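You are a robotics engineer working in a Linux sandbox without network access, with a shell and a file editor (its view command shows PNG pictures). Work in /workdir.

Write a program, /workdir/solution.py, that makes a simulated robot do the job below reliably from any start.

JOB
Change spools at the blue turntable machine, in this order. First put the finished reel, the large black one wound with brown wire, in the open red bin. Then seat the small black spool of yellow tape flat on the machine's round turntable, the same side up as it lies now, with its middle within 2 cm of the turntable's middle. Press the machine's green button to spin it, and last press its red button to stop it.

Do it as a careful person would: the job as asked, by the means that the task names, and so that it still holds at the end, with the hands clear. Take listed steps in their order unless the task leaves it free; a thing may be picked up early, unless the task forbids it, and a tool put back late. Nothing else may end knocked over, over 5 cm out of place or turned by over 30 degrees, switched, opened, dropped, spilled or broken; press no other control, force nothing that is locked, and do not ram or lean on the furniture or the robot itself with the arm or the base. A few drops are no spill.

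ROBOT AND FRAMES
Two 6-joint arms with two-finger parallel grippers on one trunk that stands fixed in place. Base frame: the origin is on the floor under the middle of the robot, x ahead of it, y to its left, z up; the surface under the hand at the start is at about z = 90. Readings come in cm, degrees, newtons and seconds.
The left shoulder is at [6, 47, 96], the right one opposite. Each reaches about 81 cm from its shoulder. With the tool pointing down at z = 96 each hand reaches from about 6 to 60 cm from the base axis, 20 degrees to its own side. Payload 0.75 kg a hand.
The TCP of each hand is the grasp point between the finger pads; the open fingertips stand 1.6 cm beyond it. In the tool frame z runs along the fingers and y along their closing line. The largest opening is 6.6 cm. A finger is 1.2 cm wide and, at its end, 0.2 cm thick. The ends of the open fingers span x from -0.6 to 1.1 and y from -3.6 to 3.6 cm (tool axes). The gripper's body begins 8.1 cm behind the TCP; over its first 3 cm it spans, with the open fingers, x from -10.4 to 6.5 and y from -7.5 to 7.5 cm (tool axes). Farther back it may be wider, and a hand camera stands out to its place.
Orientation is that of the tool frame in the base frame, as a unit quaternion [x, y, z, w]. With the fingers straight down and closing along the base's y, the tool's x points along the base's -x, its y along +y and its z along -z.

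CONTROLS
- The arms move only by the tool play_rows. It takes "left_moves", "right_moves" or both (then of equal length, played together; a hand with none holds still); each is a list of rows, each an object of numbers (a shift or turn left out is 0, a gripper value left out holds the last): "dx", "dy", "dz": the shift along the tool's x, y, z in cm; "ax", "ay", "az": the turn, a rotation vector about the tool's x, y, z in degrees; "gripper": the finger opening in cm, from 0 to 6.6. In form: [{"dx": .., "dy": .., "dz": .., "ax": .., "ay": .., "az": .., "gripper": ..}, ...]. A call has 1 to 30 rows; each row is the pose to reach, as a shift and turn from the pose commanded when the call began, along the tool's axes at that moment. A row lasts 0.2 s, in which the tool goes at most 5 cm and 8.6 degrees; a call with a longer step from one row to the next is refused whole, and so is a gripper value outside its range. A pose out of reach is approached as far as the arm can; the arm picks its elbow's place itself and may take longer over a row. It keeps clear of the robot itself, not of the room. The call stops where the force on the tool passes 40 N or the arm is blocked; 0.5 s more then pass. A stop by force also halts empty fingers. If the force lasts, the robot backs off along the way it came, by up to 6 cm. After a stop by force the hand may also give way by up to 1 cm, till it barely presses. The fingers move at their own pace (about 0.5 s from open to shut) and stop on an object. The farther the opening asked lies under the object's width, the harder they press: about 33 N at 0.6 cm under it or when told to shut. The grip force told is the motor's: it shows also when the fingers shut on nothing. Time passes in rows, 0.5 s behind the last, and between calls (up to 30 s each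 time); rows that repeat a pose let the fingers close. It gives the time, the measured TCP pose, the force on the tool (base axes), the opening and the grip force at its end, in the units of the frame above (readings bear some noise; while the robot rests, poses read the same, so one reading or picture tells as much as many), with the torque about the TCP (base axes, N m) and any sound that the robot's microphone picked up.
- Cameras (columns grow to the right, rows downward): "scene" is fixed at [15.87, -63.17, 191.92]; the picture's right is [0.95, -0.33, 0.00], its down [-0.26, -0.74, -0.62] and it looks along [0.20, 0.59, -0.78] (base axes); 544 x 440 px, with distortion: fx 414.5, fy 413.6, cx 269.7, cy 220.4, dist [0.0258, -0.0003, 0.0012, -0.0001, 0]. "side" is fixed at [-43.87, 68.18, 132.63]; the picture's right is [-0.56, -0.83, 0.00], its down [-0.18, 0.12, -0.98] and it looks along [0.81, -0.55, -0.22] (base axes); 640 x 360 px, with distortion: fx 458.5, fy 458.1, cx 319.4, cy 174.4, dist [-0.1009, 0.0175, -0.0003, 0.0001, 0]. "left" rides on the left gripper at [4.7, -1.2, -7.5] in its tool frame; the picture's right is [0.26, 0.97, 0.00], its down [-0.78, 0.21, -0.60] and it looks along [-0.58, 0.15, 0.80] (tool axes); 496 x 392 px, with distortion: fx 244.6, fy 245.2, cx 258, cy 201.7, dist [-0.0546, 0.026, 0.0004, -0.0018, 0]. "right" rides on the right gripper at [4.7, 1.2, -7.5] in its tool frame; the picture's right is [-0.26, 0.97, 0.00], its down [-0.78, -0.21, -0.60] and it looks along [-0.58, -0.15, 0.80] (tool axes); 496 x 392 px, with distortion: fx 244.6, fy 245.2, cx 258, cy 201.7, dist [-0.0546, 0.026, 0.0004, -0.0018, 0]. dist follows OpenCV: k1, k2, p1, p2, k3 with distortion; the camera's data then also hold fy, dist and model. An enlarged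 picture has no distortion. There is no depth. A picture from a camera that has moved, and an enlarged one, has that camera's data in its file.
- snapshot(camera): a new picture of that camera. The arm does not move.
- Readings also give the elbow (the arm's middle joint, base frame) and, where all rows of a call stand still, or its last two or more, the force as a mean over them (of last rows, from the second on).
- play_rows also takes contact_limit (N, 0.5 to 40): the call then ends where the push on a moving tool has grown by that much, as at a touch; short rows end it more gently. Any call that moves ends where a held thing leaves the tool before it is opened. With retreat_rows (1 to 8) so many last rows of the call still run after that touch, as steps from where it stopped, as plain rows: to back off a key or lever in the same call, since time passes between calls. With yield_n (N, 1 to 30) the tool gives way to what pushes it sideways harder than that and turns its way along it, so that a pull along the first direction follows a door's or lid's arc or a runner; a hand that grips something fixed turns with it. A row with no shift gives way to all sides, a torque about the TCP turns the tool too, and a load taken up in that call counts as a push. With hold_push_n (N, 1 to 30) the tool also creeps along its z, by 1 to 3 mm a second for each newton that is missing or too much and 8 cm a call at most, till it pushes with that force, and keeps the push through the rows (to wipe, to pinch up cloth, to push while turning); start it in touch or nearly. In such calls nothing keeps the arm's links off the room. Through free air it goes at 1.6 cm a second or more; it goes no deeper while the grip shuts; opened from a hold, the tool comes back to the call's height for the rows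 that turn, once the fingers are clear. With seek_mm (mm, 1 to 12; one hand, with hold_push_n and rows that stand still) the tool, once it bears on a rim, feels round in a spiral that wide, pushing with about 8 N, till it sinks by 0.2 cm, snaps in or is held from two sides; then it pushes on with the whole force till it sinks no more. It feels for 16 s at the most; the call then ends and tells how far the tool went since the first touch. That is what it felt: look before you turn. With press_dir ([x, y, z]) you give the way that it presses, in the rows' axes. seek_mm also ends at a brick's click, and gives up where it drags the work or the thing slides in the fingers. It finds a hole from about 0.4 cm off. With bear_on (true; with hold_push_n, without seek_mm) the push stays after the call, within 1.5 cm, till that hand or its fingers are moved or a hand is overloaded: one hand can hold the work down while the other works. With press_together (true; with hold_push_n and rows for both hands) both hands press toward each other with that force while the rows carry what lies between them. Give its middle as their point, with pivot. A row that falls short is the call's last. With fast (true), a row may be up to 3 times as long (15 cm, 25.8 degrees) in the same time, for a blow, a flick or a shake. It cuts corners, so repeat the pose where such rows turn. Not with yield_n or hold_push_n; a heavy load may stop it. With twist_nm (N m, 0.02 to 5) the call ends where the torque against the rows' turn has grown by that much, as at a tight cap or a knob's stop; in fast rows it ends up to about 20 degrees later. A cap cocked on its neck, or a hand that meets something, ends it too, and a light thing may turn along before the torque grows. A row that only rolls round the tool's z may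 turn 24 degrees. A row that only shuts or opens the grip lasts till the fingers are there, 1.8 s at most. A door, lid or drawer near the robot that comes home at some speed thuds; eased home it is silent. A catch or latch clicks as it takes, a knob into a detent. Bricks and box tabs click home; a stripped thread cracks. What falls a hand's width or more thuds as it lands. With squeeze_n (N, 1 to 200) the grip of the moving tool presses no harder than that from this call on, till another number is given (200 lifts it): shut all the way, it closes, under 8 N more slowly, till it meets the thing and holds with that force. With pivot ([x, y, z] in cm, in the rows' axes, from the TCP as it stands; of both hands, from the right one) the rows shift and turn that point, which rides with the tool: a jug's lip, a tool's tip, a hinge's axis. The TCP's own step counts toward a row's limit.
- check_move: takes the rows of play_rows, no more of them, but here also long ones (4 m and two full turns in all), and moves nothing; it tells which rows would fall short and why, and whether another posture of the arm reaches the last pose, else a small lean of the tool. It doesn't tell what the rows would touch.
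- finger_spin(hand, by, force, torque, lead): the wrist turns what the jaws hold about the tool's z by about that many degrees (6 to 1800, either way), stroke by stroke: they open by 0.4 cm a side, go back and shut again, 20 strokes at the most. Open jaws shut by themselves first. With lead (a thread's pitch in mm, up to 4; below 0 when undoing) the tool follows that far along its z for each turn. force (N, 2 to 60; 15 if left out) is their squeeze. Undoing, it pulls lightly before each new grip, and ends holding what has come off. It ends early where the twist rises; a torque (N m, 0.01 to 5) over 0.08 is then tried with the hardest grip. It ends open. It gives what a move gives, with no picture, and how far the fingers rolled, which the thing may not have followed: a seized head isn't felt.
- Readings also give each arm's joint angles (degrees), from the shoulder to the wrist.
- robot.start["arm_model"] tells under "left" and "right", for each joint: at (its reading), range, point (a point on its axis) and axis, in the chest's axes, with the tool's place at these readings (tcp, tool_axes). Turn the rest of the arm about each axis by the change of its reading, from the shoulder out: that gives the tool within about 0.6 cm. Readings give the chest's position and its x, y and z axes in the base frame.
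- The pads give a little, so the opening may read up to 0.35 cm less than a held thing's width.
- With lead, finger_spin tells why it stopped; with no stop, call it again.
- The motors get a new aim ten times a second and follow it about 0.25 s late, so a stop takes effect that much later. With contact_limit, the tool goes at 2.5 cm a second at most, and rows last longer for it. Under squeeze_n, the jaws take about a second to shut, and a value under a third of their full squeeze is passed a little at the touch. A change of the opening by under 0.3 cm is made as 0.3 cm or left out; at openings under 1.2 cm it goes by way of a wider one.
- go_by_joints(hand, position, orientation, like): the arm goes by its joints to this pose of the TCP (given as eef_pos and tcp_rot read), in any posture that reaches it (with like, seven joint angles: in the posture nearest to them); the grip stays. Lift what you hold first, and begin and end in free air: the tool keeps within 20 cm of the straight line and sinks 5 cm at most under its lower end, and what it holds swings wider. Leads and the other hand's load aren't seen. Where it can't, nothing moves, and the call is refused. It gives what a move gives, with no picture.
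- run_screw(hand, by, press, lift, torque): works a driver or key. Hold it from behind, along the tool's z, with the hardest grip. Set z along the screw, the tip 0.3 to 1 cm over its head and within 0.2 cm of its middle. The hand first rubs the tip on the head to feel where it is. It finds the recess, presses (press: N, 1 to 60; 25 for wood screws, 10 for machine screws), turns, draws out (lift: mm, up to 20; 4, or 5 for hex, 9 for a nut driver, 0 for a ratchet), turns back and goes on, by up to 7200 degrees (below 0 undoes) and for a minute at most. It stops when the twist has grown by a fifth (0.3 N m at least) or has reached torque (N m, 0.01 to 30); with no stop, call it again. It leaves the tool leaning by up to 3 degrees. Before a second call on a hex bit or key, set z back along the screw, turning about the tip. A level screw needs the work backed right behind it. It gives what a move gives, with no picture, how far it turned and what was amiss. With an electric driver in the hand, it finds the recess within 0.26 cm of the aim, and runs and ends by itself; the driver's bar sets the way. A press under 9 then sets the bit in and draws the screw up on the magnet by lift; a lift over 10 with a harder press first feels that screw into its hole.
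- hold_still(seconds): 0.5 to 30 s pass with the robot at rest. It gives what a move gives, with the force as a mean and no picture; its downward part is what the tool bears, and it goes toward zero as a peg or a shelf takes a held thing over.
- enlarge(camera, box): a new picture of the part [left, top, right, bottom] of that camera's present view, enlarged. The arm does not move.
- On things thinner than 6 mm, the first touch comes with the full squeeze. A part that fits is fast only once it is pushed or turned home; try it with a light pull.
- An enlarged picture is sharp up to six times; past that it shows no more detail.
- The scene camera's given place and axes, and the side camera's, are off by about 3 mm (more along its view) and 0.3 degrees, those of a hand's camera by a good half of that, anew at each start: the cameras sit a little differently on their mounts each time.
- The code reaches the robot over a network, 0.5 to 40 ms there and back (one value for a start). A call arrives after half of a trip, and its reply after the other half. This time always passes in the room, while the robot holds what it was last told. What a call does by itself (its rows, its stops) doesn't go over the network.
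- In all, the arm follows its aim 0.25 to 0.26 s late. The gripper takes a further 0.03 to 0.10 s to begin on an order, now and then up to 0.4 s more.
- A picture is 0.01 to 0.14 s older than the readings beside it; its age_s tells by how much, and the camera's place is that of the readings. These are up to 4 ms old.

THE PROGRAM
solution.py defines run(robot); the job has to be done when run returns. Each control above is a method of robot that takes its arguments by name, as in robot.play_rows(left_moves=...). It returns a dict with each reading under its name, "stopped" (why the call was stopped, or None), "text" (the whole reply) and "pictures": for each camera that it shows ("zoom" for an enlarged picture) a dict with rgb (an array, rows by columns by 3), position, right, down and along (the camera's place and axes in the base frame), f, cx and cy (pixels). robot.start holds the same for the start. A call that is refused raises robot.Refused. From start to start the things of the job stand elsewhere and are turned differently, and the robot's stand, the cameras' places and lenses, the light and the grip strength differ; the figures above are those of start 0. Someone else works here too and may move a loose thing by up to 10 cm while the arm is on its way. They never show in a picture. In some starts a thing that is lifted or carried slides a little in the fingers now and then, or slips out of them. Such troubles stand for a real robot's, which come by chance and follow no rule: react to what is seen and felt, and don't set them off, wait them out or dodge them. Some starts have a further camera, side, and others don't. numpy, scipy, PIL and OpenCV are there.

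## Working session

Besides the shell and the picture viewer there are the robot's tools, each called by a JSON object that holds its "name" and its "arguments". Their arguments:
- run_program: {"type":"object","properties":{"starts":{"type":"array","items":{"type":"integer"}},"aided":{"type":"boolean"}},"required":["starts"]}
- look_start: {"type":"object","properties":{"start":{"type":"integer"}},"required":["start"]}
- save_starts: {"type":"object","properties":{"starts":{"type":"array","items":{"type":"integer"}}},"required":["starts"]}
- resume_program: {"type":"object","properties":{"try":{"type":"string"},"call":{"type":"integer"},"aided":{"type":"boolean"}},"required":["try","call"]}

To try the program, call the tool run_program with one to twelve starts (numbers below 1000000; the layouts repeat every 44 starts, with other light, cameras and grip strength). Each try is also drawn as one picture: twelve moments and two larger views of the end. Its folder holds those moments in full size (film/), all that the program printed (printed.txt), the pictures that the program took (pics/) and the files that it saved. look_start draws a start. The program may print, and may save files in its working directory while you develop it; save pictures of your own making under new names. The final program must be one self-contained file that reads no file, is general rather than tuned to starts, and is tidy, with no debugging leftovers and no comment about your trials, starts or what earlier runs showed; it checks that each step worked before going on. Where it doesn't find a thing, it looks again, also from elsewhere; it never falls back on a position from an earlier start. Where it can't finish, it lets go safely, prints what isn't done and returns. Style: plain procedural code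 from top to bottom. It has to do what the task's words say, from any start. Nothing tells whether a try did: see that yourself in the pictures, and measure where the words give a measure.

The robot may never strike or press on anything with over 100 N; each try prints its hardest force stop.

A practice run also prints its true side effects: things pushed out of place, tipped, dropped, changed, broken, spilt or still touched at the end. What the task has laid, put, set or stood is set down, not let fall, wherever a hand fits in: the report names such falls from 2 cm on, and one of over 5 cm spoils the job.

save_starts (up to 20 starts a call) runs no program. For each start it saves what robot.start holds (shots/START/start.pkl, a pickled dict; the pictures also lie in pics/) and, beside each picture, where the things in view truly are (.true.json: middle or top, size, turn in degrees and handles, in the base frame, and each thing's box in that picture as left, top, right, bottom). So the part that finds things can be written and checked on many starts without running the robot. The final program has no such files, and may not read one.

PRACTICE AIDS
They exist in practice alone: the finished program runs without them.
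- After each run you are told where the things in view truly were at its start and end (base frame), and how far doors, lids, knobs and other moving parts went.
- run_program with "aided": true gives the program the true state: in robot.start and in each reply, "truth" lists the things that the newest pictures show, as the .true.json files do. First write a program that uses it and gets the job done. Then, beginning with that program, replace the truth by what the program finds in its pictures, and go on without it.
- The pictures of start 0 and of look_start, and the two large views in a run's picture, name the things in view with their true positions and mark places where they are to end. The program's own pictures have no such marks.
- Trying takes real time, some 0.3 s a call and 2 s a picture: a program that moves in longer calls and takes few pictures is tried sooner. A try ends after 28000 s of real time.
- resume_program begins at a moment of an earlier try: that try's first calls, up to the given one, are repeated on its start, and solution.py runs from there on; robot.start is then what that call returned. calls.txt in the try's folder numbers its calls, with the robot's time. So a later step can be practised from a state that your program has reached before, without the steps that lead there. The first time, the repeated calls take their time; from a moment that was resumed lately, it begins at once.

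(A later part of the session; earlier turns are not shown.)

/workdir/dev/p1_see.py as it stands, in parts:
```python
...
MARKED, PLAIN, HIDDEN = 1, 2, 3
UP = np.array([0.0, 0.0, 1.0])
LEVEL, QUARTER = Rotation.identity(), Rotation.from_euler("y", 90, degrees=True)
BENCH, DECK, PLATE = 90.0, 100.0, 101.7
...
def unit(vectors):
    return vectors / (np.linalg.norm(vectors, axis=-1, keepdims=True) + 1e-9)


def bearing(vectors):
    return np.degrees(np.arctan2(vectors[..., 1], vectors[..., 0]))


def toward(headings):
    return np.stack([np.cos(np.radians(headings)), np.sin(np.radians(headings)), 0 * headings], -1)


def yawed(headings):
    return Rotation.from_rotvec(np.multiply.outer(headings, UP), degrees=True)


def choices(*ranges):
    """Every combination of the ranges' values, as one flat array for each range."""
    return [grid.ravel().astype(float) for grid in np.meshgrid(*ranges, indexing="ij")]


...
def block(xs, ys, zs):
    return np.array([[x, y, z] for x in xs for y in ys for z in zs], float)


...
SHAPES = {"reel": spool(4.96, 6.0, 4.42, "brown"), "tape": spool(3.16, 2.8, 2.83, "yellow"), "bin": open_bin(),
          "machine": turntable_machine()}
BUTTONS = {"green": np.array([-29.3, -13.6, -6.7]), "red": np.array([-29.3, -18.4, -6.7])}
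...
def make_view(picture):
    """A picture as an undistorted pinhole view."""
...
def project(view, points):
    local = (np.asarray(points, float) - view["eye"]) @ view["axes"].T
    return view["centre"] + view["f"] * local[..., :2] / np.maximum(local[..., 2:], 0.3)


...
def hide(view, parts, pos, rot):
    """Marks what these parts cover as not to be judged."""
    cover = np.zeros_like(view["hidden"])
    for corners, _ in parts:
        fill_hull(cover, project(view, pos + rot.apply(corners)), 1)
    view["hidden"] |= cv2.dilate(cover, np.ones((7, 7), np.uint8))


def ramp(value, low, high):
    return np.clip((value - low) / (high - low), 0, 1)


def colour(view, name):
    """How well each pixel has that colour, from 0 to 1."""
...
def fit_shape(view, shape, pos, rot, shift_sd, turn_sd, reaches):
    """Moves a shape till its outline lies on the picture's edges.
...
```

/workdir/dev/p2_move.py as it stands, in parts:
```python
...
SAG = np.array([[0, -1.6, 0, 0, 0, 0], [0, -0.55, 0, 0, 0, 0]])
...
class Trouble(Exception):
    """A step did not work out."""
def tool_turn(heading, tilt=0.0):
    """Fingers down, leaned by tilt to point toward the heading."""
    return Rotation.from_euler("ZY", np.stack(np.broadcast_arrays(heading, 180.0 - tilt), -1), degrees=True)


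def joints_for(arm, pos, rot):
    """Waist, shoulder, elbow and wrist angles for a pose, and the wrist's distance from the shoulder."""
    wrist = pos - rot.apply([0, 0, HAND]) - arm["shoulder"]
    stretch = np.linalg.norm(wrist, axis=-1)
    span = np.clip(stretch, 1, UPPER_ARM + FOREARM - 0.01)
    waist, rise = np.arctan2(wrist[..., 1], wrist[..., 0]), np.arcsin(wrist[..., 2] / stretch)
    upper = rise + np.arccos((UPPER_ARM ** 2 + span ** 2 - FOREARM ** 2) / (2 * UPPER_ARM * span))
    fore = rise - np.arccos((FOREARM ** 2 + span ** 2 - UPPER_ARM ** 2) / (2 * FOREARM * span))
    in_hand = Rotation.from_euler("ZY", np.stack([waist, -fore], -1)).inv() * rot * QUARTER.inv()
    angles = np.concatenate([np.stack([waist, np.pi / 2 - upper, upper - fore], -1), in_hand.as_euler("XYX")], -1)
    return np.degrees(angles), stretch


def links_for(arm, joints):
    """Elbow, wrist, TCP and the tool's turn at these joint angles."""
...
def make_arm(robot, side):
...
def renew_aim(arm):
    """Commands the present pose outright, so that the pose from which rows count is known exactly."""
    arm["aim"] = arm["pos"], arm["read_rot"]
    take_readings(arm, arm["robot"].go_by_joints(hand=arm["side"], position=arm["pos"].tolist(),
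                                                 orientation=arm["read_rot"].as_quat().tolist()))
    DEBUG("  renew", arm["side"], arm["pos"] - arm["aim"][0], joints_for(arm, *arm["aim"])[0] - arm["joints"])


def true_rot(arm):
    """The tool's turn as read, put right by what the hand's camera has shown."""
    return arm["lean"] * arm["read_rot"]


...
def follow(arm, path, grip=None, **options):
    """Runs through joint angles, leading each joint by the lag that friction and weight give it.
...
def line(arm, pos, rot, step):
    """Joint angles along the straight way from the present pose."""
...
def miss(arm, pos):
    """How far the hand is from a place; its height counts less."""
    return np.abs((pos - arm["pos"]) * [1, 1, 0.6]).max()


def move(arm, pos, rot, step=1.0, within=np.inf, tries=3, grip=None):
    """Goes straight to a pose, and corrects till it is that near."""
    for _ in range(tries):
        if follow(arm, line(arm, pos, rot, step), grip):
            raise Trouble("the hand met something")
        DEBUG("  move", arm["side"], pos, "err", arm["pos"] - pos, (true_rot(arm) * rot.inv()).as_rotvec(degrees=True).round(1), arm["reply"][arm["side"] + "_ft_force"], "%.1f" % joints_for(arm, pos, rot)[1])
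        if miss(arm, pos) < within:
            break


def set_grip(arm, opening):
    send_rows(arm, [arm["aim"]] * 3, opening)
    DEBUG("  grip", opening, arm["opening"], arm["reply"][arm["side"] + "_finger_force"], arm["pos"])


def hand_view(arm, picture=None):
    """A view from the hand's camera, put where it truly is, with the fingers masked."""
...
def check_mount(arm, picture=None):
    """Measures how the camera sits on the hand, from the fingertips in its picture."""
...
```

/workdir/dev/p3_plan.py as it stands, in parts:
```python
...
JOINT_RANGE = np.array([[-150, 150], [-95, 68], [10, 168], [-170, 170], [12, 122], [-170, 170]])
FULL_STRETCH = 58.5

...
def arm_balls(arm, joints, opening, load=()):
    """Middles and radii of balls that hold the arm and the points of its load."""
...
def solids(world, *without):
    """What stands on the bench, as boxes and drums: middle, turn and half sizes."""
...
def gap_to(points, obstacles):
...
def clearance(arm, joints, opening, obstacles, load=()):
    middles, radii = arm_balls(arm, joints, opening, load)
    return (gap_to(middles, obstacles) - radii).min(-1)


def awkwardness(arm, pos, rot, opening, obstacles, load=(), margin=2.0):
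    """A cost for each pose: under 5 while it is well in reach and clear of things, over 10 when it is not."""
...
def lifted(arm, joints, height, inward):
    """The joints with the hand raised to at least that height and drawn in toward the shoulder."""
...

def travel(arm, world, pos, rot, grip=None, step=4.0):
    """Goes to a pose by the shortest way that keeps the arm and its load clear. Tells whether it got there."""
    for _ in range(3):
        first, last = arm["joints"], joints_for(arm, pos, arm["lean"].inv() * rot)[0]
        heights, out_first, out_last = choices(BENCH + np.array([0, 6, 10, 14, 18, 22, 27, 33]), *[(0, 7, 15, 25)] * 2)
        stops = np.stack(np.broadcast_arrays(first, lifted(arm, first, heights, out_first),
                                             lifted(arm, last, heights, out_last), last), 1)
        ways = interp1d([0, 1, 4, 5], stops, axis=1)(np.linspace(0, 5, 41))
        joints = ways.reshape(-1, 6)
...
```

```bash
cd /workdir; python3 - <<'E'
s=open('/workdir/dev/p3_plan.py').read()
a=s.index('def travel(')
s=s[:a]+'''def load_points(name, load):
    return load[0] + load[1].apply(SHAPES[name]["hull"]) if name else ()


def travel(arm, world, pos, rot, grip=None):
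    """Goes to a pose by the shortest way that keeps the arm and its load clear."""
    for _ in range(2):
        first, last = arm["joints"], joints_for(arm, pos, arm["lean"].inv() * rot)[0]
        heights, out_first, out_last = choices(BENCH + np.array([0, 6, 10, 14, 18, 22, 27, 33]), *[(0, 7, 15, 25)] * 2)
        stops = np.stack(np.broadcast_arrays(first, lifted(arm, first, heights, out_first),
                                             lifted(arm, last, heights, out_last), last), 1)
        joints = interp1d([0, 1, 4, 5], stops, axis=1)(np.linspace(0, 5, 41)).reshape(-1, 6)
        gap = clearance(arm, joints, max(arm["opening"], grip or 0), solids(world, arm["holds"]),
                        load_points(arm["holds"], arm.get("load"))).reshape(len(stops), -1)
        places = links_for(arm, joints)[2].reshape(len(stops), -1, 3)
        run = np.c_[np.zeros(len(stops)), np.cumsum(np.linalg.norm(np.diff(places, axis=1), axis=2), 1)]
        wanted = np.minimum(3.0, np.minimum(gap[:, :1] + 0.3 * run, gap[:, -1:] + 0.3 * (run[:, -1:] - run)))
        short = np.maximum(wanted - gap, 0).max(1)
        best = np.argmin(run[:, -1] + 40 * short)
        DEBUG("  travel", arm["side"], pos, "h", heights[best], out_first[best], out_last[best], "short %.1f gap %.1f" % (short[best], gap[best].min()), last.round(0))
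        if short[best] > 2.5:
            break
        path = []
        for a, b in zip(stops[best], stops[best, 1:]):
            length = max(np.linalg.norm(links_for(arm, a)[2] - links_for(arm, b)[2]), np.abs(b - a).max() / 1.8)
            path += list(np.linspace(a, b, int(length / (2.5 if arm["holds"] else 4)) + 2)[1:])
        if not follow(arm, path, grip):
            return
    raise Trouble("the arm found no free way")


def park(arm, world):
    """Draws the arm back, off the bench and out of the cameras' view."""
    heading = np.copysign(60.0, arm["shoulder"][1])
    place = arm["shoulder"] + 18 * toward(heading) + 14 * UP
    if miss(arm, place) > 5:
        arm["lean"] = LEVEL
        travel(arm, world, place, tool_turn(heading), grip=OPEN)
        renew_aim(arm)


def lower_to_touch(arm, expected, way=-UP):
    """Lowers the hand till what it holds meets something about that far down. Gives how far it sank."""
    start, rot = arm["pos"], true_rot(arm)
    move(arm, start + 0.7 * way, rot, 0.35)
    for depth, step in ((expected - 1.5, 0.5), (expected + 2, 0.25), (expected + 2, 0.25)):
        if (arm["pos"] - start) @ way < min(depth - 0.5, expected - 0.6):
            follow(arm, line(arm, start + depth * way, rot, step), contact_limit=8)
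            DEBUG("  lower", depth, arm["pos"] - start, arm["reply"][arm["side"] + "_ft_force"])
    return (arm["pos"] - start) @ way
'''
s=s.replace("FULL_STRETCH = 58.5","FULL_STRETCH, OPEN = 58.5, 6.6")
open('/workdir/dev/p3_plan.py','w').write(s)
E
cat > dev/p5_job.py <<'E'


# ---------------------------------------------------------------- taking things
# A grip is told by the load that it gives: the thing's place and turn in the tool frame.
def tool_for(pos, rot, load):
    turn = rot * load[1].inv()
    return pos - turn.apply(load[0]), turn


def thing_for(arm):
    return arm["pos"] + true_rot(arm).apply(arm["load"][0]), true_rot(arm) * arm["load"][1]


def nth(loads, index):
    return loads[0][index], loads[1][int(index)]


def grip_cost(arm, world, name, pos, rot, loads, opening, back):
    """How awkward each grip is on a thing at this pose, and with the hand drawn back from there."""
    place, turn = tool_for(pos, rot, loads)
    obstacles = solids(world, name)
    return np.maximum(awkwardness(arm, place, turn, opening, obstacles, margin=0.5),
                      awkwardness(arm, place - turn.apply([0, 0, back]) + 2 * UP, turn, opening, obstacles))


def line_up(arm, world, name, load, offset, within, opening):
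    """Steers the hand by its camera till it stands at an offset from its grip on a thing."""
    for look in range(7):
        pos, rot = tool_for(*world[name], load)
        if look and miss(arm, pos + offset) < within:
            return
        if awkwardness(arm, pos + offset, rot, opening, solids(world, name)) > 25:
            break
        if miss(arm, pos + offset) > 5:
            travel(arm, world, pos + offset, rot, grip=opening)
        move(arm, pos + offset, rot, within=0.7 * within)
        measure(arm, world, name)
    raise Trouble(f"the hand could not line up with the {name}")


def see_load(arm, world):
    """Measures how the held thing sits in the fingers."""
    pos, rot, support = fit_shape(hand_view(arm), SHAPES[arm["holds"]], *thing_for(arm), 0.6, 4, (20, 10, 5, 3))
    if support > 0.6:
        arm["load"] = true_rot(arm).inv().apply(pos - arm["pos"]), true_rot(arm).inv() * rot
    DEBUG("  load", arm["load"][0], arm["load"][1].apply(UP), round(support, 2))


def pick(arm, world, name, load, opening, width, offsets):
    """Comes in by way of the offsets, shuts the fingers on a thing of that width and lifts it 2 cm."""
    away = -tool_for(*world[name], load)[1].apply(UP)
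    line_up(arm, world, name, load, offsets[0] + 4 * away, 1.5, opening)
    line_up(arm, world, name, load, offsets[0], 0.2, opening)
    pos, rot = tool_for(*world[name], load)
    for offset in offsets[1:] + [0]:
        move(arm, pos + offset, rot, 0.5, within=0.25, tries=2)
        if miss(arm, pos + offset) > 0.6:
            raise Trouble(f"the fingers did not get round the {name}")
    PEEK(arm, world[name][0], "in")
    set_grip(arm, 0)
    if abs(arm["opening"] - width) > 0.7:
        raise Trouble(f"the fingers missed the {name}")
    arm["holds"], arm["load"], arm["came_from"] = name, load, world[name]
    move(arm, arm["pos"] + 2 * UP, rot)
    see_load(arm, world)
    PEEK(arm, world[name][0], "up")


def let_go(arm, world, back, step=0.7):
    """Opens the fingers and draws them straight back."""
    name, arm["holds"] = arm["holds"], None
    if name:
        world[name] = at_rest(*thing_for(arm))
    pos, rot = arm["pos"], true_rot(arm)
    set_grip(arm, OPEN)
    move(arm, pos - rot.apply([0, 0, back]), rot, step)


# ---------------------------------------------------------------- the reel
# The reel is wider than the fingers open and than the bin is inside, but less thick than either:
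# it is taken by the wall of its hub, stood on its rims, and taken again across its faces.
def wall_grips():
    """Grips on the lying reel with one finger in the hub; gives them with their tilts."""
    heading, tilt, side = choices(np.arange(-180, 180, 15), (0, 20, 35, 45), (1, -1))
    turn = tool_turn(heading, tilt)
    tip = np.outer(1.6 + 0.014 * tilt, UP) + (0.02 * tilt - 0.08)[:, None] * toward(heading)
    return ([0.35, 0, 1.6] + np.outer(side, [0, 2.9, 0]) - turn.inv().apply(tip), turn.inv()), tilt


def face_grips():
    """Grips across the standing reel's faces, from above or from aslant; gives them with their tilts."""
    heading, tilt = choices((90, -90), (0, 15, 30, 45))
    turn = QUARTER.inv() * tool_turn(heading, tilt)
    return (np.tile([0.35, 0, 4.4], (len(tilt), 1)), turn.inv()), tilt


def tipping(arm, spots, yaws, shares):
    """Tool poses that tip the held reel up, outer finger on top, on its way to each spot."""
    pos, rot = thing_for(arm)
    outer = unit(true_rot(arm).apply([0, -arm["load"][0][1], 0]) * [1, 1, 0])
    yaws, share = choices(yaws, shares)
    tipped = np.radians(84) * share
    middles = pos + (np.repeat(spots, len(shares), 0) - pos) * share[:, None]
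    middles[:, 2] = BENCH + 2 + 5 * np.sin(tipped) + 3 * np.cos(tipped)
    turns = yawed(yaws * share) * Rotation.from_rotvec(np.outer(tipped, np.cross(outer, UP))) * rot
    return tool_for(middles, turns, arm["load"])


def free_spots(world, name):
    """Places on the front of the bench, and a cost for each that has other things near."""
    x, y = choices(np.arange(-26, 0, 3), np.arange(-90, -30, 3))
    spots = world["machine"][0] + world["machine"][1].apply(np.c_[x, y, 0 * x + BENCH - PLATE])
    others = [(pos * [1, 1, 0] + 200 * UP, rot, size) for pos, rot, size in solids(world, name)]
    return spots, 6 * ramp(gap_to(spots * [1, 1, 0] + 200 * UP, others), 14, 6) ** 2


def plan_tipping(arm, world, next_arm):
    """The spot and yaw at which the held reel is best stood up, for this arm and the next."""
    spots, crowding = free_spots(world, "reel")
    crowding += 8 * ramp(np.linalg.norm((spots - next_arm["shoulder"])[:, :2], axis=1), 46, 56)
    crowding += 0.05 * np.linalg.norm(spots - world["reel"][0], axis=1)
    index, yaws = choices(np.argsort(crowding)[:60], np.arange(-180, 181, 15))
    spots, crowding = spots[index.astype(int)], crowding[index.astype(int)]
    pos, rot = tipping(arm, spots, yaws, np.linspace(0.1, 1, 10))
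    cost = awkwardness(arm, pos, rot, 4, solids(world, "reel"), load_points("reel", arm["load"]))
    jumps = np.abs(np.diff(joints_for(arm, pos, rot)[0].reshape(len(yaws), -1, 6), axis=1)).max((1, 2))
    pos, rot = pos[9::10] - 2 * UP, rot[9::10]
    drawn = pos - rot.apply([0, 0, 5])
    cost = np.maximum(cost.reshape(len(yaws), -1).max(1), awkwardness(arm, drawn, rot, OPEN, solids(world, "reel")[:], margin=1) - 3)
    lift = np.abs(joints_for(arm, drawn, rot)[0] - joints_for(arm, pos, rot)[0])[:, 1]
    total = cost + jumps / 15 + crowding + lift / 5
    best = np.argmin(total)
    DEBUG("tipping", spots[best], yaws[best], "cost %.1f jump %.1f crowd %.1f lift %.1f" % (cost[best], jumps[best], crowding[best], lift[best]))
    if total[best] > 25:
        raise Trouble("there is no room to stand the reel up")
    return spots[best:best + 1], yaws[best:best + 1]


def stand_reel_up(arms, world):
    loads, tilts = wall_grips()
    costs = np.array([grip_cost(arm, world, "reel", *world["reel"], loads, 5.6, 6) + tilts / 15 for arm in arms])
    which, best = np.unravel_index(np.argmin(costs + [[2], [0]]), costs.shape)
    arm, load = arms[which], nth(loads, best)
    DEBUG("wall grip", arm["side"], tilts[best], costs[which, best], load[0])
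    if costs[which, best] > 25:
        raise Trouble("the reel is out of reach")
    pick(arm, world, "reel", load, 5.6, 3.95, [-2.4 * load[1].inv().apply(UP)])

    pos, rot = tipping(arm, *plan_tipping(arm, world, arms[1]), np.linspace(0, 1, 25)[1:])
    if follow(arm, joints_for(arm, pos, arm["lean"].inv() * rot)[0]):
        raise Trouble("the hand met something")
    see_load(arm, world)
    lower_to_touch(arm, thing_for(arm)[0][2] - BENCH - 5.3)
    PEEK(arm, arm["pos"], "down")

    # The hub's finger comes out level and in short steps, or it would drag the reel along.
    arm["holds"], world["reel"] = None, at_rest(*thing_for(arm))
    pos, rot = arm["pos"], true_rot(arm)
    out = -unit(rot.apply(UP) * [1, 1, 0])
    for back, sink in ((0.5, 0.0), (1.2, 0.2), (2.0, 0.3), (4.5, 0.0)):
        move(arm, pos + back * out - sink * UP, rot, 0.3, grip=OPEN)
        PEEK(arm, arm["pos"], "out")
    world["reel"] = world["reel"][0] + 0.5 * world["reel"][1].apply(UP), world["reel"][1]
    measure(arm, world, "reel")


def plan_binning(arm, world):
    """The grip on the standing reel, and the reel's pose in the bin, told in the bin's frame."""
    loads, tilts = face_grips()
    picking = grip_cost(arm, world, "reel", *world["reel"], loads, OPEN, 6) + tilts / 20
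    heading, tilt, lean, along = choices((0, 180), np.arange(-45, 46, 15), np.arange(-21, 22, 7), (-1.5, 0, 1.5))
    leaned = yawed(heading) * Rotation.from_rotvec(np.outer(lean, [1, 0, 0]), degrees=True)
    middles = np.c_[along, 0 * along, 1.6 + 0.035 * np.abs(lean)] + leaned.apply([0, 0, 0.5]) * [1, 1, 0]
    pos, rot = world["bin"]
    place, turn = tool_for(pos + rot.apply(middles), rot * leaned * tool_turn(0 * tilt, tilt), (loads[0][0], LEVEL))
    raised = place + (rot * leaned).apply([0, 0, 8.5])
    placing = np.maximum(*(awkwardness(arm, at, turn, OPEN, solids(world, "reel"), margin=1) for at in (place, raised)))
    placing += np.abs(tilt) / 20 + np.abs(lean) / 7 + np.abs(along) / 3
    best = np.argmin(placing)
    DEBUG("binning", heading[best], tilt[best], lean[best], along[best], "%.1f" % placing[best], picking)
    if max(picking.min(), placing[best]) > 25:
        raise Trouble("the reel or the bin is out of reach")
    bin_load = turn[int(best)].inv().apply(pos - place[best]), turn[int(best)].inv() * rot
    return nth(loads, np.argmin(picking)), bin_load, (rot * leaned[int(best)]).apply(UP)


def put_reel_in_bin(arms, world):
    arm = arms[1]
    load, bin_load, up = plan_binning(arm, world)
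    line_up(arm, world, "bin", bin_load, 9.5 * up, 0.6, OPEN)
    lean_at_bin, before = arm["lean"], scene_view(arms, world, world["bin"][0], 18)
    pick(arm, world, "reel", load, OPEN, 5.9, [-2.9 * tool_for(*world["reel"], load)[1].apply(UP)])

    arm["lean"] = lean_at_bin
    pos, rot = tool_for(*world["bin"], bin_load)
    travel(arm, world, pos + 9.5 * up, rot)
    see_load(arm, world)
    pos = pos + rot.apply(load[0] - arm["load"][0])
    move(arm, pos + 9.5 * up, rot, within=0.3)
    after = scene_view(arms, world, world["bin"][0], 18)
    seen = (before["hidden"] | after["hidden"]) == 0
    reds = colour(before, "red")[seen], colour(after, "red")[seen]
    DEBUG("bin change", np.abs(reds[0] - reds[1]).sum() / (np.maximum(*reds).sum() + 500), np.maximum(*reds).sum())
    if np.abs(reds[0] - reds[1]).sum() > 0.25 * (np.maximum(*reds).sum() + 500):
        raise Trouble("the bin has been moved")
    if lower_to_touch(arm, 9.5, -up) < 8:
        raise Trouble("the reel did not go into the bin")
    PEEK(arm, world["bin"][0], "bin")
    let_go(arm, world, 6)
    PEEK(arm, world["bin"][0], "bin")
    arm["robot"].snapshot(camera="right")  # DEBUG


# ---------------------------------------------------------------- the tape
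def tape_grips():
    """Grips across the lying spool; gives them with their tilts."""
    heading, tilt = choices(np.arange(-180, 180, 10), (20, 30, 40, 46, 52, 58))
    turn = tool_turn(heading, tilt)
    return ([0.35, 0, 1.6] + turn.inv().apply(0.3 * UP - 0.6 * np.tan(np.radians(tilt))[:, None] * toward(heading)),
            turn.inv()), tilt


def plan_shift(arm, world, goal):
    """The cost of carrying the tape to a goal, the grip for it and the yaw that the tape gets."""
    loads, tilts = tape_grips()
    picking, placing = (grip_cost(arm, world, "tape", pos, LEVEL, loads, OPEN, 5) for pos in (world["tape"][0], goal))
    costs = picking[:, None] + placing + np.abs(tilts - 30) / 15 + 1000 * (tilts[:, None] != tilts)
    first, last = np.unravel_index(np.argmin(costs), costs.shape)
    DEBUG("shift", arm["side"], tilts[first], picking[first], placing[last])
    return costs[first, last], nth(loads, first), loads[1][int(last)].inv() * loads[1][int(first)]


def shift_tape(arm, world, goal):
    """Carries the tape to a goal that is told in the same view as its present place."""
    _, load, yaw = plan_shift(arm, world, goal)
    seen_at = world["tape"][0]
    ahead = unit(load[1].inv().apply(UP) * [1, 1, 0])
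    pick(arm, world, "tape", load, OPEN, 6.1, [3 * UP - 2.6 * ahead, -2.6 * ahead])
    shift = (world["tape"][0] - seen_at) * [1, 1, 0]
    goal = goal + shift * (np.linalg.norm(shift) < 4)
    DEBUG("offset", shift)
    pos, rot = tool_for(goal, yaw, load)
    travel(arm, world, pos + 2.5 * UP, rot)
    see_load(arm, world)
    move(arm, goal + 2 * UP - rot.apply(arm["load"][0]), rot, within=0.25)
    lower_to_touch(arm, 2)
    PEEK(arm, goal, "down")
    let_go(arm, world, 5)
    PEEK(arm, goal, "free")
E
cat > dev/p4_stub.py <<'E'


def at_rest(pos, rot):
    """The pose with the thing set square on its face, its rims or its floor."""
    axis = rot.apply(UP)
    if abs(axis[2]) < 0.7:
        return pos, yawed(bearing(axis)) * QUARTER
    return pos, yawed(bearing(rot.apply([1, 0, 0])))


def scene_view(arms, world, middle, reach, camera="scene"):
    whole = make_view(arms[0]["robot"].start["pictures"][camera])
    pixels = project(whole, middle + block(*[(-reach, reach)] * 2, (-3, 3)))
    box = np.clip([pixels.min(0), pixels.max(0)], 0, np.array(whole["hidden"].shape[::-1]) - 1).ravel()
    view = make_view(arms[0]["robot"].enlarge(camera=camera, box=box.astype(int).tolist())["pictures"]["zoom"])
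    for arm in arms:
        for middle, radius in zip(*arm_balls(arm, arm["joints"], arm["opening"])):
            size = (radius + 1.5) * view["f"] / max(np.linalg.norm(middle - view["eye"]), 10)
            cv2.circle(view["hidden"], np.clip(project(view, middle), -2e4, 2e4).astype(int).tolist(), int(size), 1, -1)
        if arm["holds"]:
            hide(view, [(1.3 * SHAPES[arm["holds"]]["hull"], MARKED)], *thing_for(arm))
    return view


def measure(arm, world, name):
    view = hand_view(arm)
    pos, rot = world[name]
    standing = abs(rot.apply(UP)[2]) < 0.7
    pos, rot, support = fit_shape(view, SHAPES[name], pos, rot, 1.0, [3, 3, 6 if standing or name == "bin" else 0], (30, 20, 10, 5, 3))
    fix = Rotation.from_rotvec(np.cross(rot.apply(UP), at_rest(pos, rot)[1].apply(UP)))
    DEBUG("  seen", name, pos, round(bearing(rot.apply(UP if standing else [1, 0, 0]))), "lean", (fix * arm["lean"]).as_rotvec(degrees=True), round(support, 2))
    if support < 0.6:
        raise Trouble(f"the {name} is not where it was")
    arm["lean"] = fix * arm["lean"]
    world[name] = at_rest(arm["pos"] + fix.apply(pos - arm["pos"]), fix * rot)


def true_world(robot, world):
    T = {t["name"]: t for t in robot.snapshot(camera="scene")["truth"]}
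    for name, key in (("reel", "welding wire reel"), ("tape", "label tape"), ("bin", "finished parts bin")):
        if key in T:
            t = T[key]; pos = np.array(t["centre"])
            if name == "reel" and pos[2] > 94.3:
                if "reel" not in world or abs(world["reel"][1].apply(UP)[2]) > 0.7: print("standing unknown", t)
                world[name] = pos, world["reel"][1]
            else:
                world[name] = pos, yawed(np.float64(t["yaw"] + 90)) if name == "bin" else LEVEL
    world["machine"] = np.array(T["wheel balancer table top"]["top"]), LEVEL
    DEBUG("TRUE", {n: (p.tolist(), T.get(k, {}).get("yaw"), T.get(k, {}).get("tilt")) for (n, k) in (("reel", "welding wire reel"), ("tape", "label tape"), ("bin", "finished parts bin")) for p in [world[n][0]] if n in world})
E
cat > dev/pdbg.py <<'E'


np.set_printoptions(precision=2, suppress=True, linewidth=200)
_log = open("log.txt", "w")
def DEBUG(*a):
    print(*a, file=_log, flush=True)
PEEKS = True
def PEEK(arm, at, label=""):
    robot = arm["robot"]
    if not PEEKS or 'truth' not in robot.start: return
    cam = 'side' if 'side' in robot.start['pictures'] else 'scene'
    v = make_view(robot.start['pictures'][cam]); u = project(v, at); w = 14 * v['f'] / np.linalg.norm(at - v['eye']); H, W = v['hidden'].shape
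    try: r = robot.enlarge(camera=cam, box=[int(max(u[0]-w, 0)), int(max(u[1]-w*.7, 0)), int(min(u[0]+w, W-1)), int(min(u[1]+w*.7, H-1))])
    except robot.Refused: r = robot.snapshot(camera='scene')
    DEBUG('   PEEK', label, *[(t['name'][:4], *t['centre'], t['yaw'], t['tilt']) for t in r['truth'] if t['name'] in ('welding wire reel', 'label tape', 'finished parts bin')])
import faulthandler as _fh, os as _os
_fh.dump_traceback_later(2400, exit=True, file=open(_os.devnull,'w'))
E
cat > dev/e9.py <<'E'


def recover(arms, world):
    for arm in arms:
        if arm["holds"]:
            pos, rot = tool_for(*arm["came_from"], arm["load"])
            travel(arm, world, pos + 2 * UP, rot); lower_to_touch(arm, 2)
        if arm["pos"][2] < 108: let_go(arm, world, 4)
        park(arm, world)
def run(robot):
    arms = [make_arm(robot, side) for side in ("left", "right")]
    world = {}
    for arm in arms:
        check_mount(arm, robot.start["pictures"][arm["side"]]); renew_aim(arm)
    for arm in arms: park(arm, {})
    true_world(robot, world)
    def area(): scene_view(arms, world, world["machine"][0] + [-10, -58, -8], 32)
    area()
    for k in range(4):
        try:
            if world["reel"][0][2] < 94: stand_reel_up(arms, world)
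            elif np.linalg.norm((world["reel"][0] - world["bin"][0])[:2]) > 5: put_reel_in_bin(arms, world)
            else: break
            for arm in arms: park(arm, world)
        except Trouble as t:
            print("trouble", t); DEBUG("TROUBLE", t); recover(arms, world)
        true_world(robot, world); area()
    goal = world["machine"][0] + 1.4 * UP
    for k in range(3):
        try:
            if np.linalg.norm((world["tape"][0] - goal)[:2]) < 1: break
            shift_tape(arms[0], world, goal); park(arms[0], world)
        except Trouble as t:
            print("trouble", t); DEBUG("TROUBLE", t); recover(arms, world)
        true_world(robot, world); scene_view(arms, world, goal, 25)
    arm = arms[0]
    for name in ("green", "red"):
        at = world["machine"][0] + BUTTONS[name]
        H, T = choices(np.arange(-40, 41, 10), (40, 45, 50, 55)); R = tool_turn(H, T)
        c = awkwardness(arm, at - [3, 0, 0] - R.apply([.35, 0, 1.6]), R, OPEN, solids(world)) + abs(H) / 20 + abs(T - 50) / 10
        b = int(np.argmin(c)); R = R[b]; P = at - R.apply([.35, 0, 1.6]); DEBUG("button", H[b], T[b], c[b])
        travel(arm, world, P - [5, 0, 0], R, grip=OPEN); move(arm, P - [5, 0, 0], R, within=.2); robot.snapshot(camera="left")
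        move(arm, P - [2, 0, 0], R, within=.2); robot.snapshot(camera="left"); set_grip(arm, 0); PEEK(arm, at)
        follow(arm, line(arm, P + [3, 0, 0], R, .25), contact_limit=16); DEBUG("pressed", arm["pos"] - P, arm["reply"]["left_ft_force"], arm["reply"]["text"][-200:]); PEEK(arm, at)
        move(arm, P - [5, 0, 0], R, grip=OPEN)
        for k in range(3):
            r = robot.snapshot(camera="left"); r = robot.snapshot(camera="scene"); DEBUG([(t["name"], t.get("now")) for t in r["truth"] if "now" in t]); DEBUG(robot.hold_still(seconds=2)["text"][-150:])
    park(arm, world)
E
cat > dev/build.sh <<'E'
#!/bin/bash
cd /workdir; cat dev/p1_see.py dev/p2_move.py dev/p3_plan.py dev/pdbg.py "$@" > solution.py; python3 -m py_compile solution.py
E
cat > dev/mock.py <<'E'
import pickle,sys,time,os,json,glob
os.chdir('/tmp')
exec(open('/workdir/solution.py').read())
sys.path.insert(0,'/workdir/dev')
class Mock:
    class Refused(Exception): pass
    def __init__(s,n):
        s.start=pickle.load(open(f'/workdir/shots/{n}/start.pkl','rb')); s.r={k:v for k,v in s.start.items() if k!='pictures'}; s.n=0
        s.T={t['name']:t for f in glob.glob(f'/workdir/shots/{n}/pics/*.true.json') for t in json.load(open(f))['things']}
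        s.width=6
    def snapshot(s,camera): return dict(pictures=s.start['pictures'],truth=list(s.T.values()))
    def enlarge(s,camera,box): return dict(pictures={'zoom':s.start['pictures'][camera]},truth=list(s.T.values()))
    def hold_still(s,seconds): return dict(s.r,stopped=None,text='')
    def go_by_joints(s,hand,position,orientation): return dict(s.r,stopped=None,text='')
    def play_rows(s,left_moves=None,right_moves=None,**k):
        s.n+=1
        for side,rows in (('left',left_moves),('right',right_moves)):
            if not rows: continue
            assert 1<=len(rows)<=30
            p=np.array(s.r[side+'_eef_pos']); R=Rotation.from_quat(s.r[side+'_tcp_rot']); w=rows[-1]
            last=np.zeros(3),LEVEL
            for w in rows:
                cur=np.array([w['dx'],w['dy'],w['dz']]),Rotation.from_rotvec([w['ax'],w['ay'],w['az']],degrees=True)
                assert np.linalg.norm(cur[0]-last[0])<5 and np.degrees((last[1].inv()*cur[1]).magnitude())<8.6; last=cur
                if 'gripper' in w: s.r[side+'_gripper_width']=w['gripper'] or s.width
            s.r[side+'_eef_pos']=list(p+R.apply(cur[0])); s.r[side+'_tcp_rot']=list((R*cur[1]).as_quat())
        return dict(s.r,stopped=None,text='')
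FIRST_LAG=np.zeros((2,6)); SAG=SAG*0
def measure(arm,world,name): pass
def see_load(arm,world): pass
_pick=pick
def pick(arm,world,name,load,opening,width,offsets):
    arm['robot'].width=width; _pick(arm,world,name,load,opening,width,offsets)
def lower_to_touch(arm,expected,way=-UP):
    move(arm,arm['pos']+expected*way,true_rot(arm)); return expected
_tw=true_world
def true_world(robot,world):
    if not world: _tw(robot,world)
for n in sys.argv[1:]:
    t=time.time(); m=Mock(int(n)); DEBUG('=====',n)
    try: run(m)
    except Trouble as e: print('FATAL',e)
    print(n,'calls',m.n,'secs',round(time.time()-t,1))
E
dev/build.sh dev/p4_stub.py dev/p5_job.py dev/e9.py; timeout 300 python3 dev/mock.py 0; grep -v "  move" /tmp/log.txt
```

```text
0 calls 66 secs 2.7
===== 0
mount left [0.1  0.02 0.05] 0.91
  renew left [0. 0. 0.] [0. 0. 0. 0. 0. 0.]
mount right [ 0.04 -0.01 -0.03] 0.97
  renew right [0. 0. 0.] [0. 0. 0. 0. 0. 0.]
  travel left [ 15.01  62.59 110.01] h 90.0 25.0 7.0 short 0.0 gap 7.0 [ 60. -22. 101.  -0. 101.   0.]
  renew left [0. 0. 0.] [0. 0. 0. 0. 0. 0.]
  travel right [ 15.01 -62.59 110.01] h 90.0 0.0 0.0 short 0.0 gap 7.2 [-60. -22. 101.   0. 101.  -0.]
  renew right [0. 0. 0.] [0. 0. 0. 0. 0. 0.]
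TRUE {'reel': ([38.9, -23.1, 93.0], -127.0, 0), 'tape': ([37.6, -4.4, 91.4], -126.0, 0), 'bin': ([55.1, -42.0, 93.7], -110.0, 0)}
wall grip right 0.0 0.0 [ 0.27 -2.9   3.2 ]
  travel right [ 38.63 -26.   102.6 ] h 104.0 0.0 15.0 short 0.0 gap 4.9 [  33.   17.   78.    0.   85. -147.]
  grip 0 3.95 0.2 [ 38.63 -26.    96.2 ]
tipping [ 37. -25.  90.] 60.0 cost 0.1 jump 8.1 crowd 0.2 lift 1.0
  travel right [ 15.01 -62.59 110.01] h 108.0 0.0 0.0 short 0.4 gap 1.6 [-60. -22. 101.   0. 101.  -0.]
  renew right [0. 0. 0.] [0. 0. 0. 0. 0. 0.]
binning 0.0 15.0 0.0 0.0 1.7 [  0.17   2.02  29.57 106.16   0.     0.75   1.5    2.25]
  travel right [ 54.35 -41.73 109.14] h 90.0 0.0 15.0 short 0.0 gap 6.9 [ 9. 28. 51. -7. 88. 29.]
  travel right [ 36.74 -24.45 106.6 ] h 90.0 0.0 0.0 short 0.0 gap 4.7 [ 36.  15.  72.  -0.  92. -24.]
  grip 0 5.9 0.2 [ 36.74 -24.45  99.7 ]
  travel right [ 54.35 -41.73 109.14] h 112.0 0.0 0.0 short 0.0 gap 2.1 [ 9. 28. 51. -7. 88. 29.]
bin change 0.0 1182.243
  grip 6.6 6.6 0.2 [ 54.35 -41.73  99.64]
  travel right [ 15.01 -62.59 110.01] h 108.0 15.0 0.0 short 0.0 gap 3.8 [-60. -22. 101.   0. 101.  -0.]
  renew right [0. 0. 0.] [0. 0. 0. 0. 0. 0.]
shift left 30.0 0.18207563507594562 2.7009899802470154
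  travel left [35.22 -0.29 99.12] h 108.0 0.0 25.0 short 0.0 gap 2.9 [-58.  32.  69.  -1.  49.   3.]
  grip 0 6.1 0.1 [37.52 -4.27 92.66]
offset [0. 0. 0.]
  travel left [ 59.85  35.03 106.86] h 112.0 7.0 0.0 short 0.0 gap 1.4 [-13.  30.  57.   2.  63.  -3.]
  grip 6.6 6.6 0.1 [ 59.85  35.03 104.36]
  travel left [ 15.01  62.59 110.01] h 90.0 15.0 0.0 short 0.0 gap 2.6 [ 60. -22. 101.  -0. 101.   0.]
  renew left [0. 0. 0.] [0. 0. 0. 0. 0. 0.]
button 0.0 50.0 0.0
  travel left [24.7 21.4 96.3] h 108.0 0.0 15.0 short 0.0 gap 4.7 [ -83.    3.  123.   59.   63. -115.]
  grip 0 6.1 0.1 [27.7 21.4 96.3]
pressed [3. 0. 0.] [0.7, -1.6, 0.2] 
[('wheel balancer start button', -0.0), ('wheel balancer stop button', -0.0), ('wheel balancer table', 0.0), ('aero bench drawer', 0.0)]

[('wheel balancer start button', -0.0), ('wheel balancer stop button', -0.0), ('wheel balancer table', 0.0), ('aero bench drawer', 0.0)]

[('wheel balancer start button', -0.0), ('wheel balancer stop button', -0.0), ('wheel balancer table', 0.0), ('aero bench drawer', 0.0)]

button 0.0 50.0 0.0
  travel left [24.7 16.6 96.3] h 90.0 0.0 0.0 short 0.0 gap 4.7 [ -84.   11.  113.   58.   64. -114.]
  grip 0 6.1 0.1 [27.7 16.6 96.3]
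pressed [ 3. -0. -0.] [0.7, -1.6, 0.2] 
[('wheel balancer start button', -0.0), ('wheel balancer stop button', -0.0), ('wheel balancer table', 0.0), ('aero bench drawer', 0.0)]

[('wheel balancer start button', -0.0), ('wheel balancer stop button', -0.0), ('wheel balancer table', 0.0), ('aero bench drawer', 0.0)]

[('wheel balancer start button', -0.0), ('wheel balancer stop button', -0.0), ('wheel balancer table', 0.0), ('aero bench drawer', 0.0)]

  travel left [ 15.01  62.59 110.01] h 104.0 15.0 7.0 short 0.0 gap 3.0 [ 60. -22. 101.  -0. 101.   0.]
  renew left [0. 0. 0.] [0. 0. 0. 0. 0. 0.]
```

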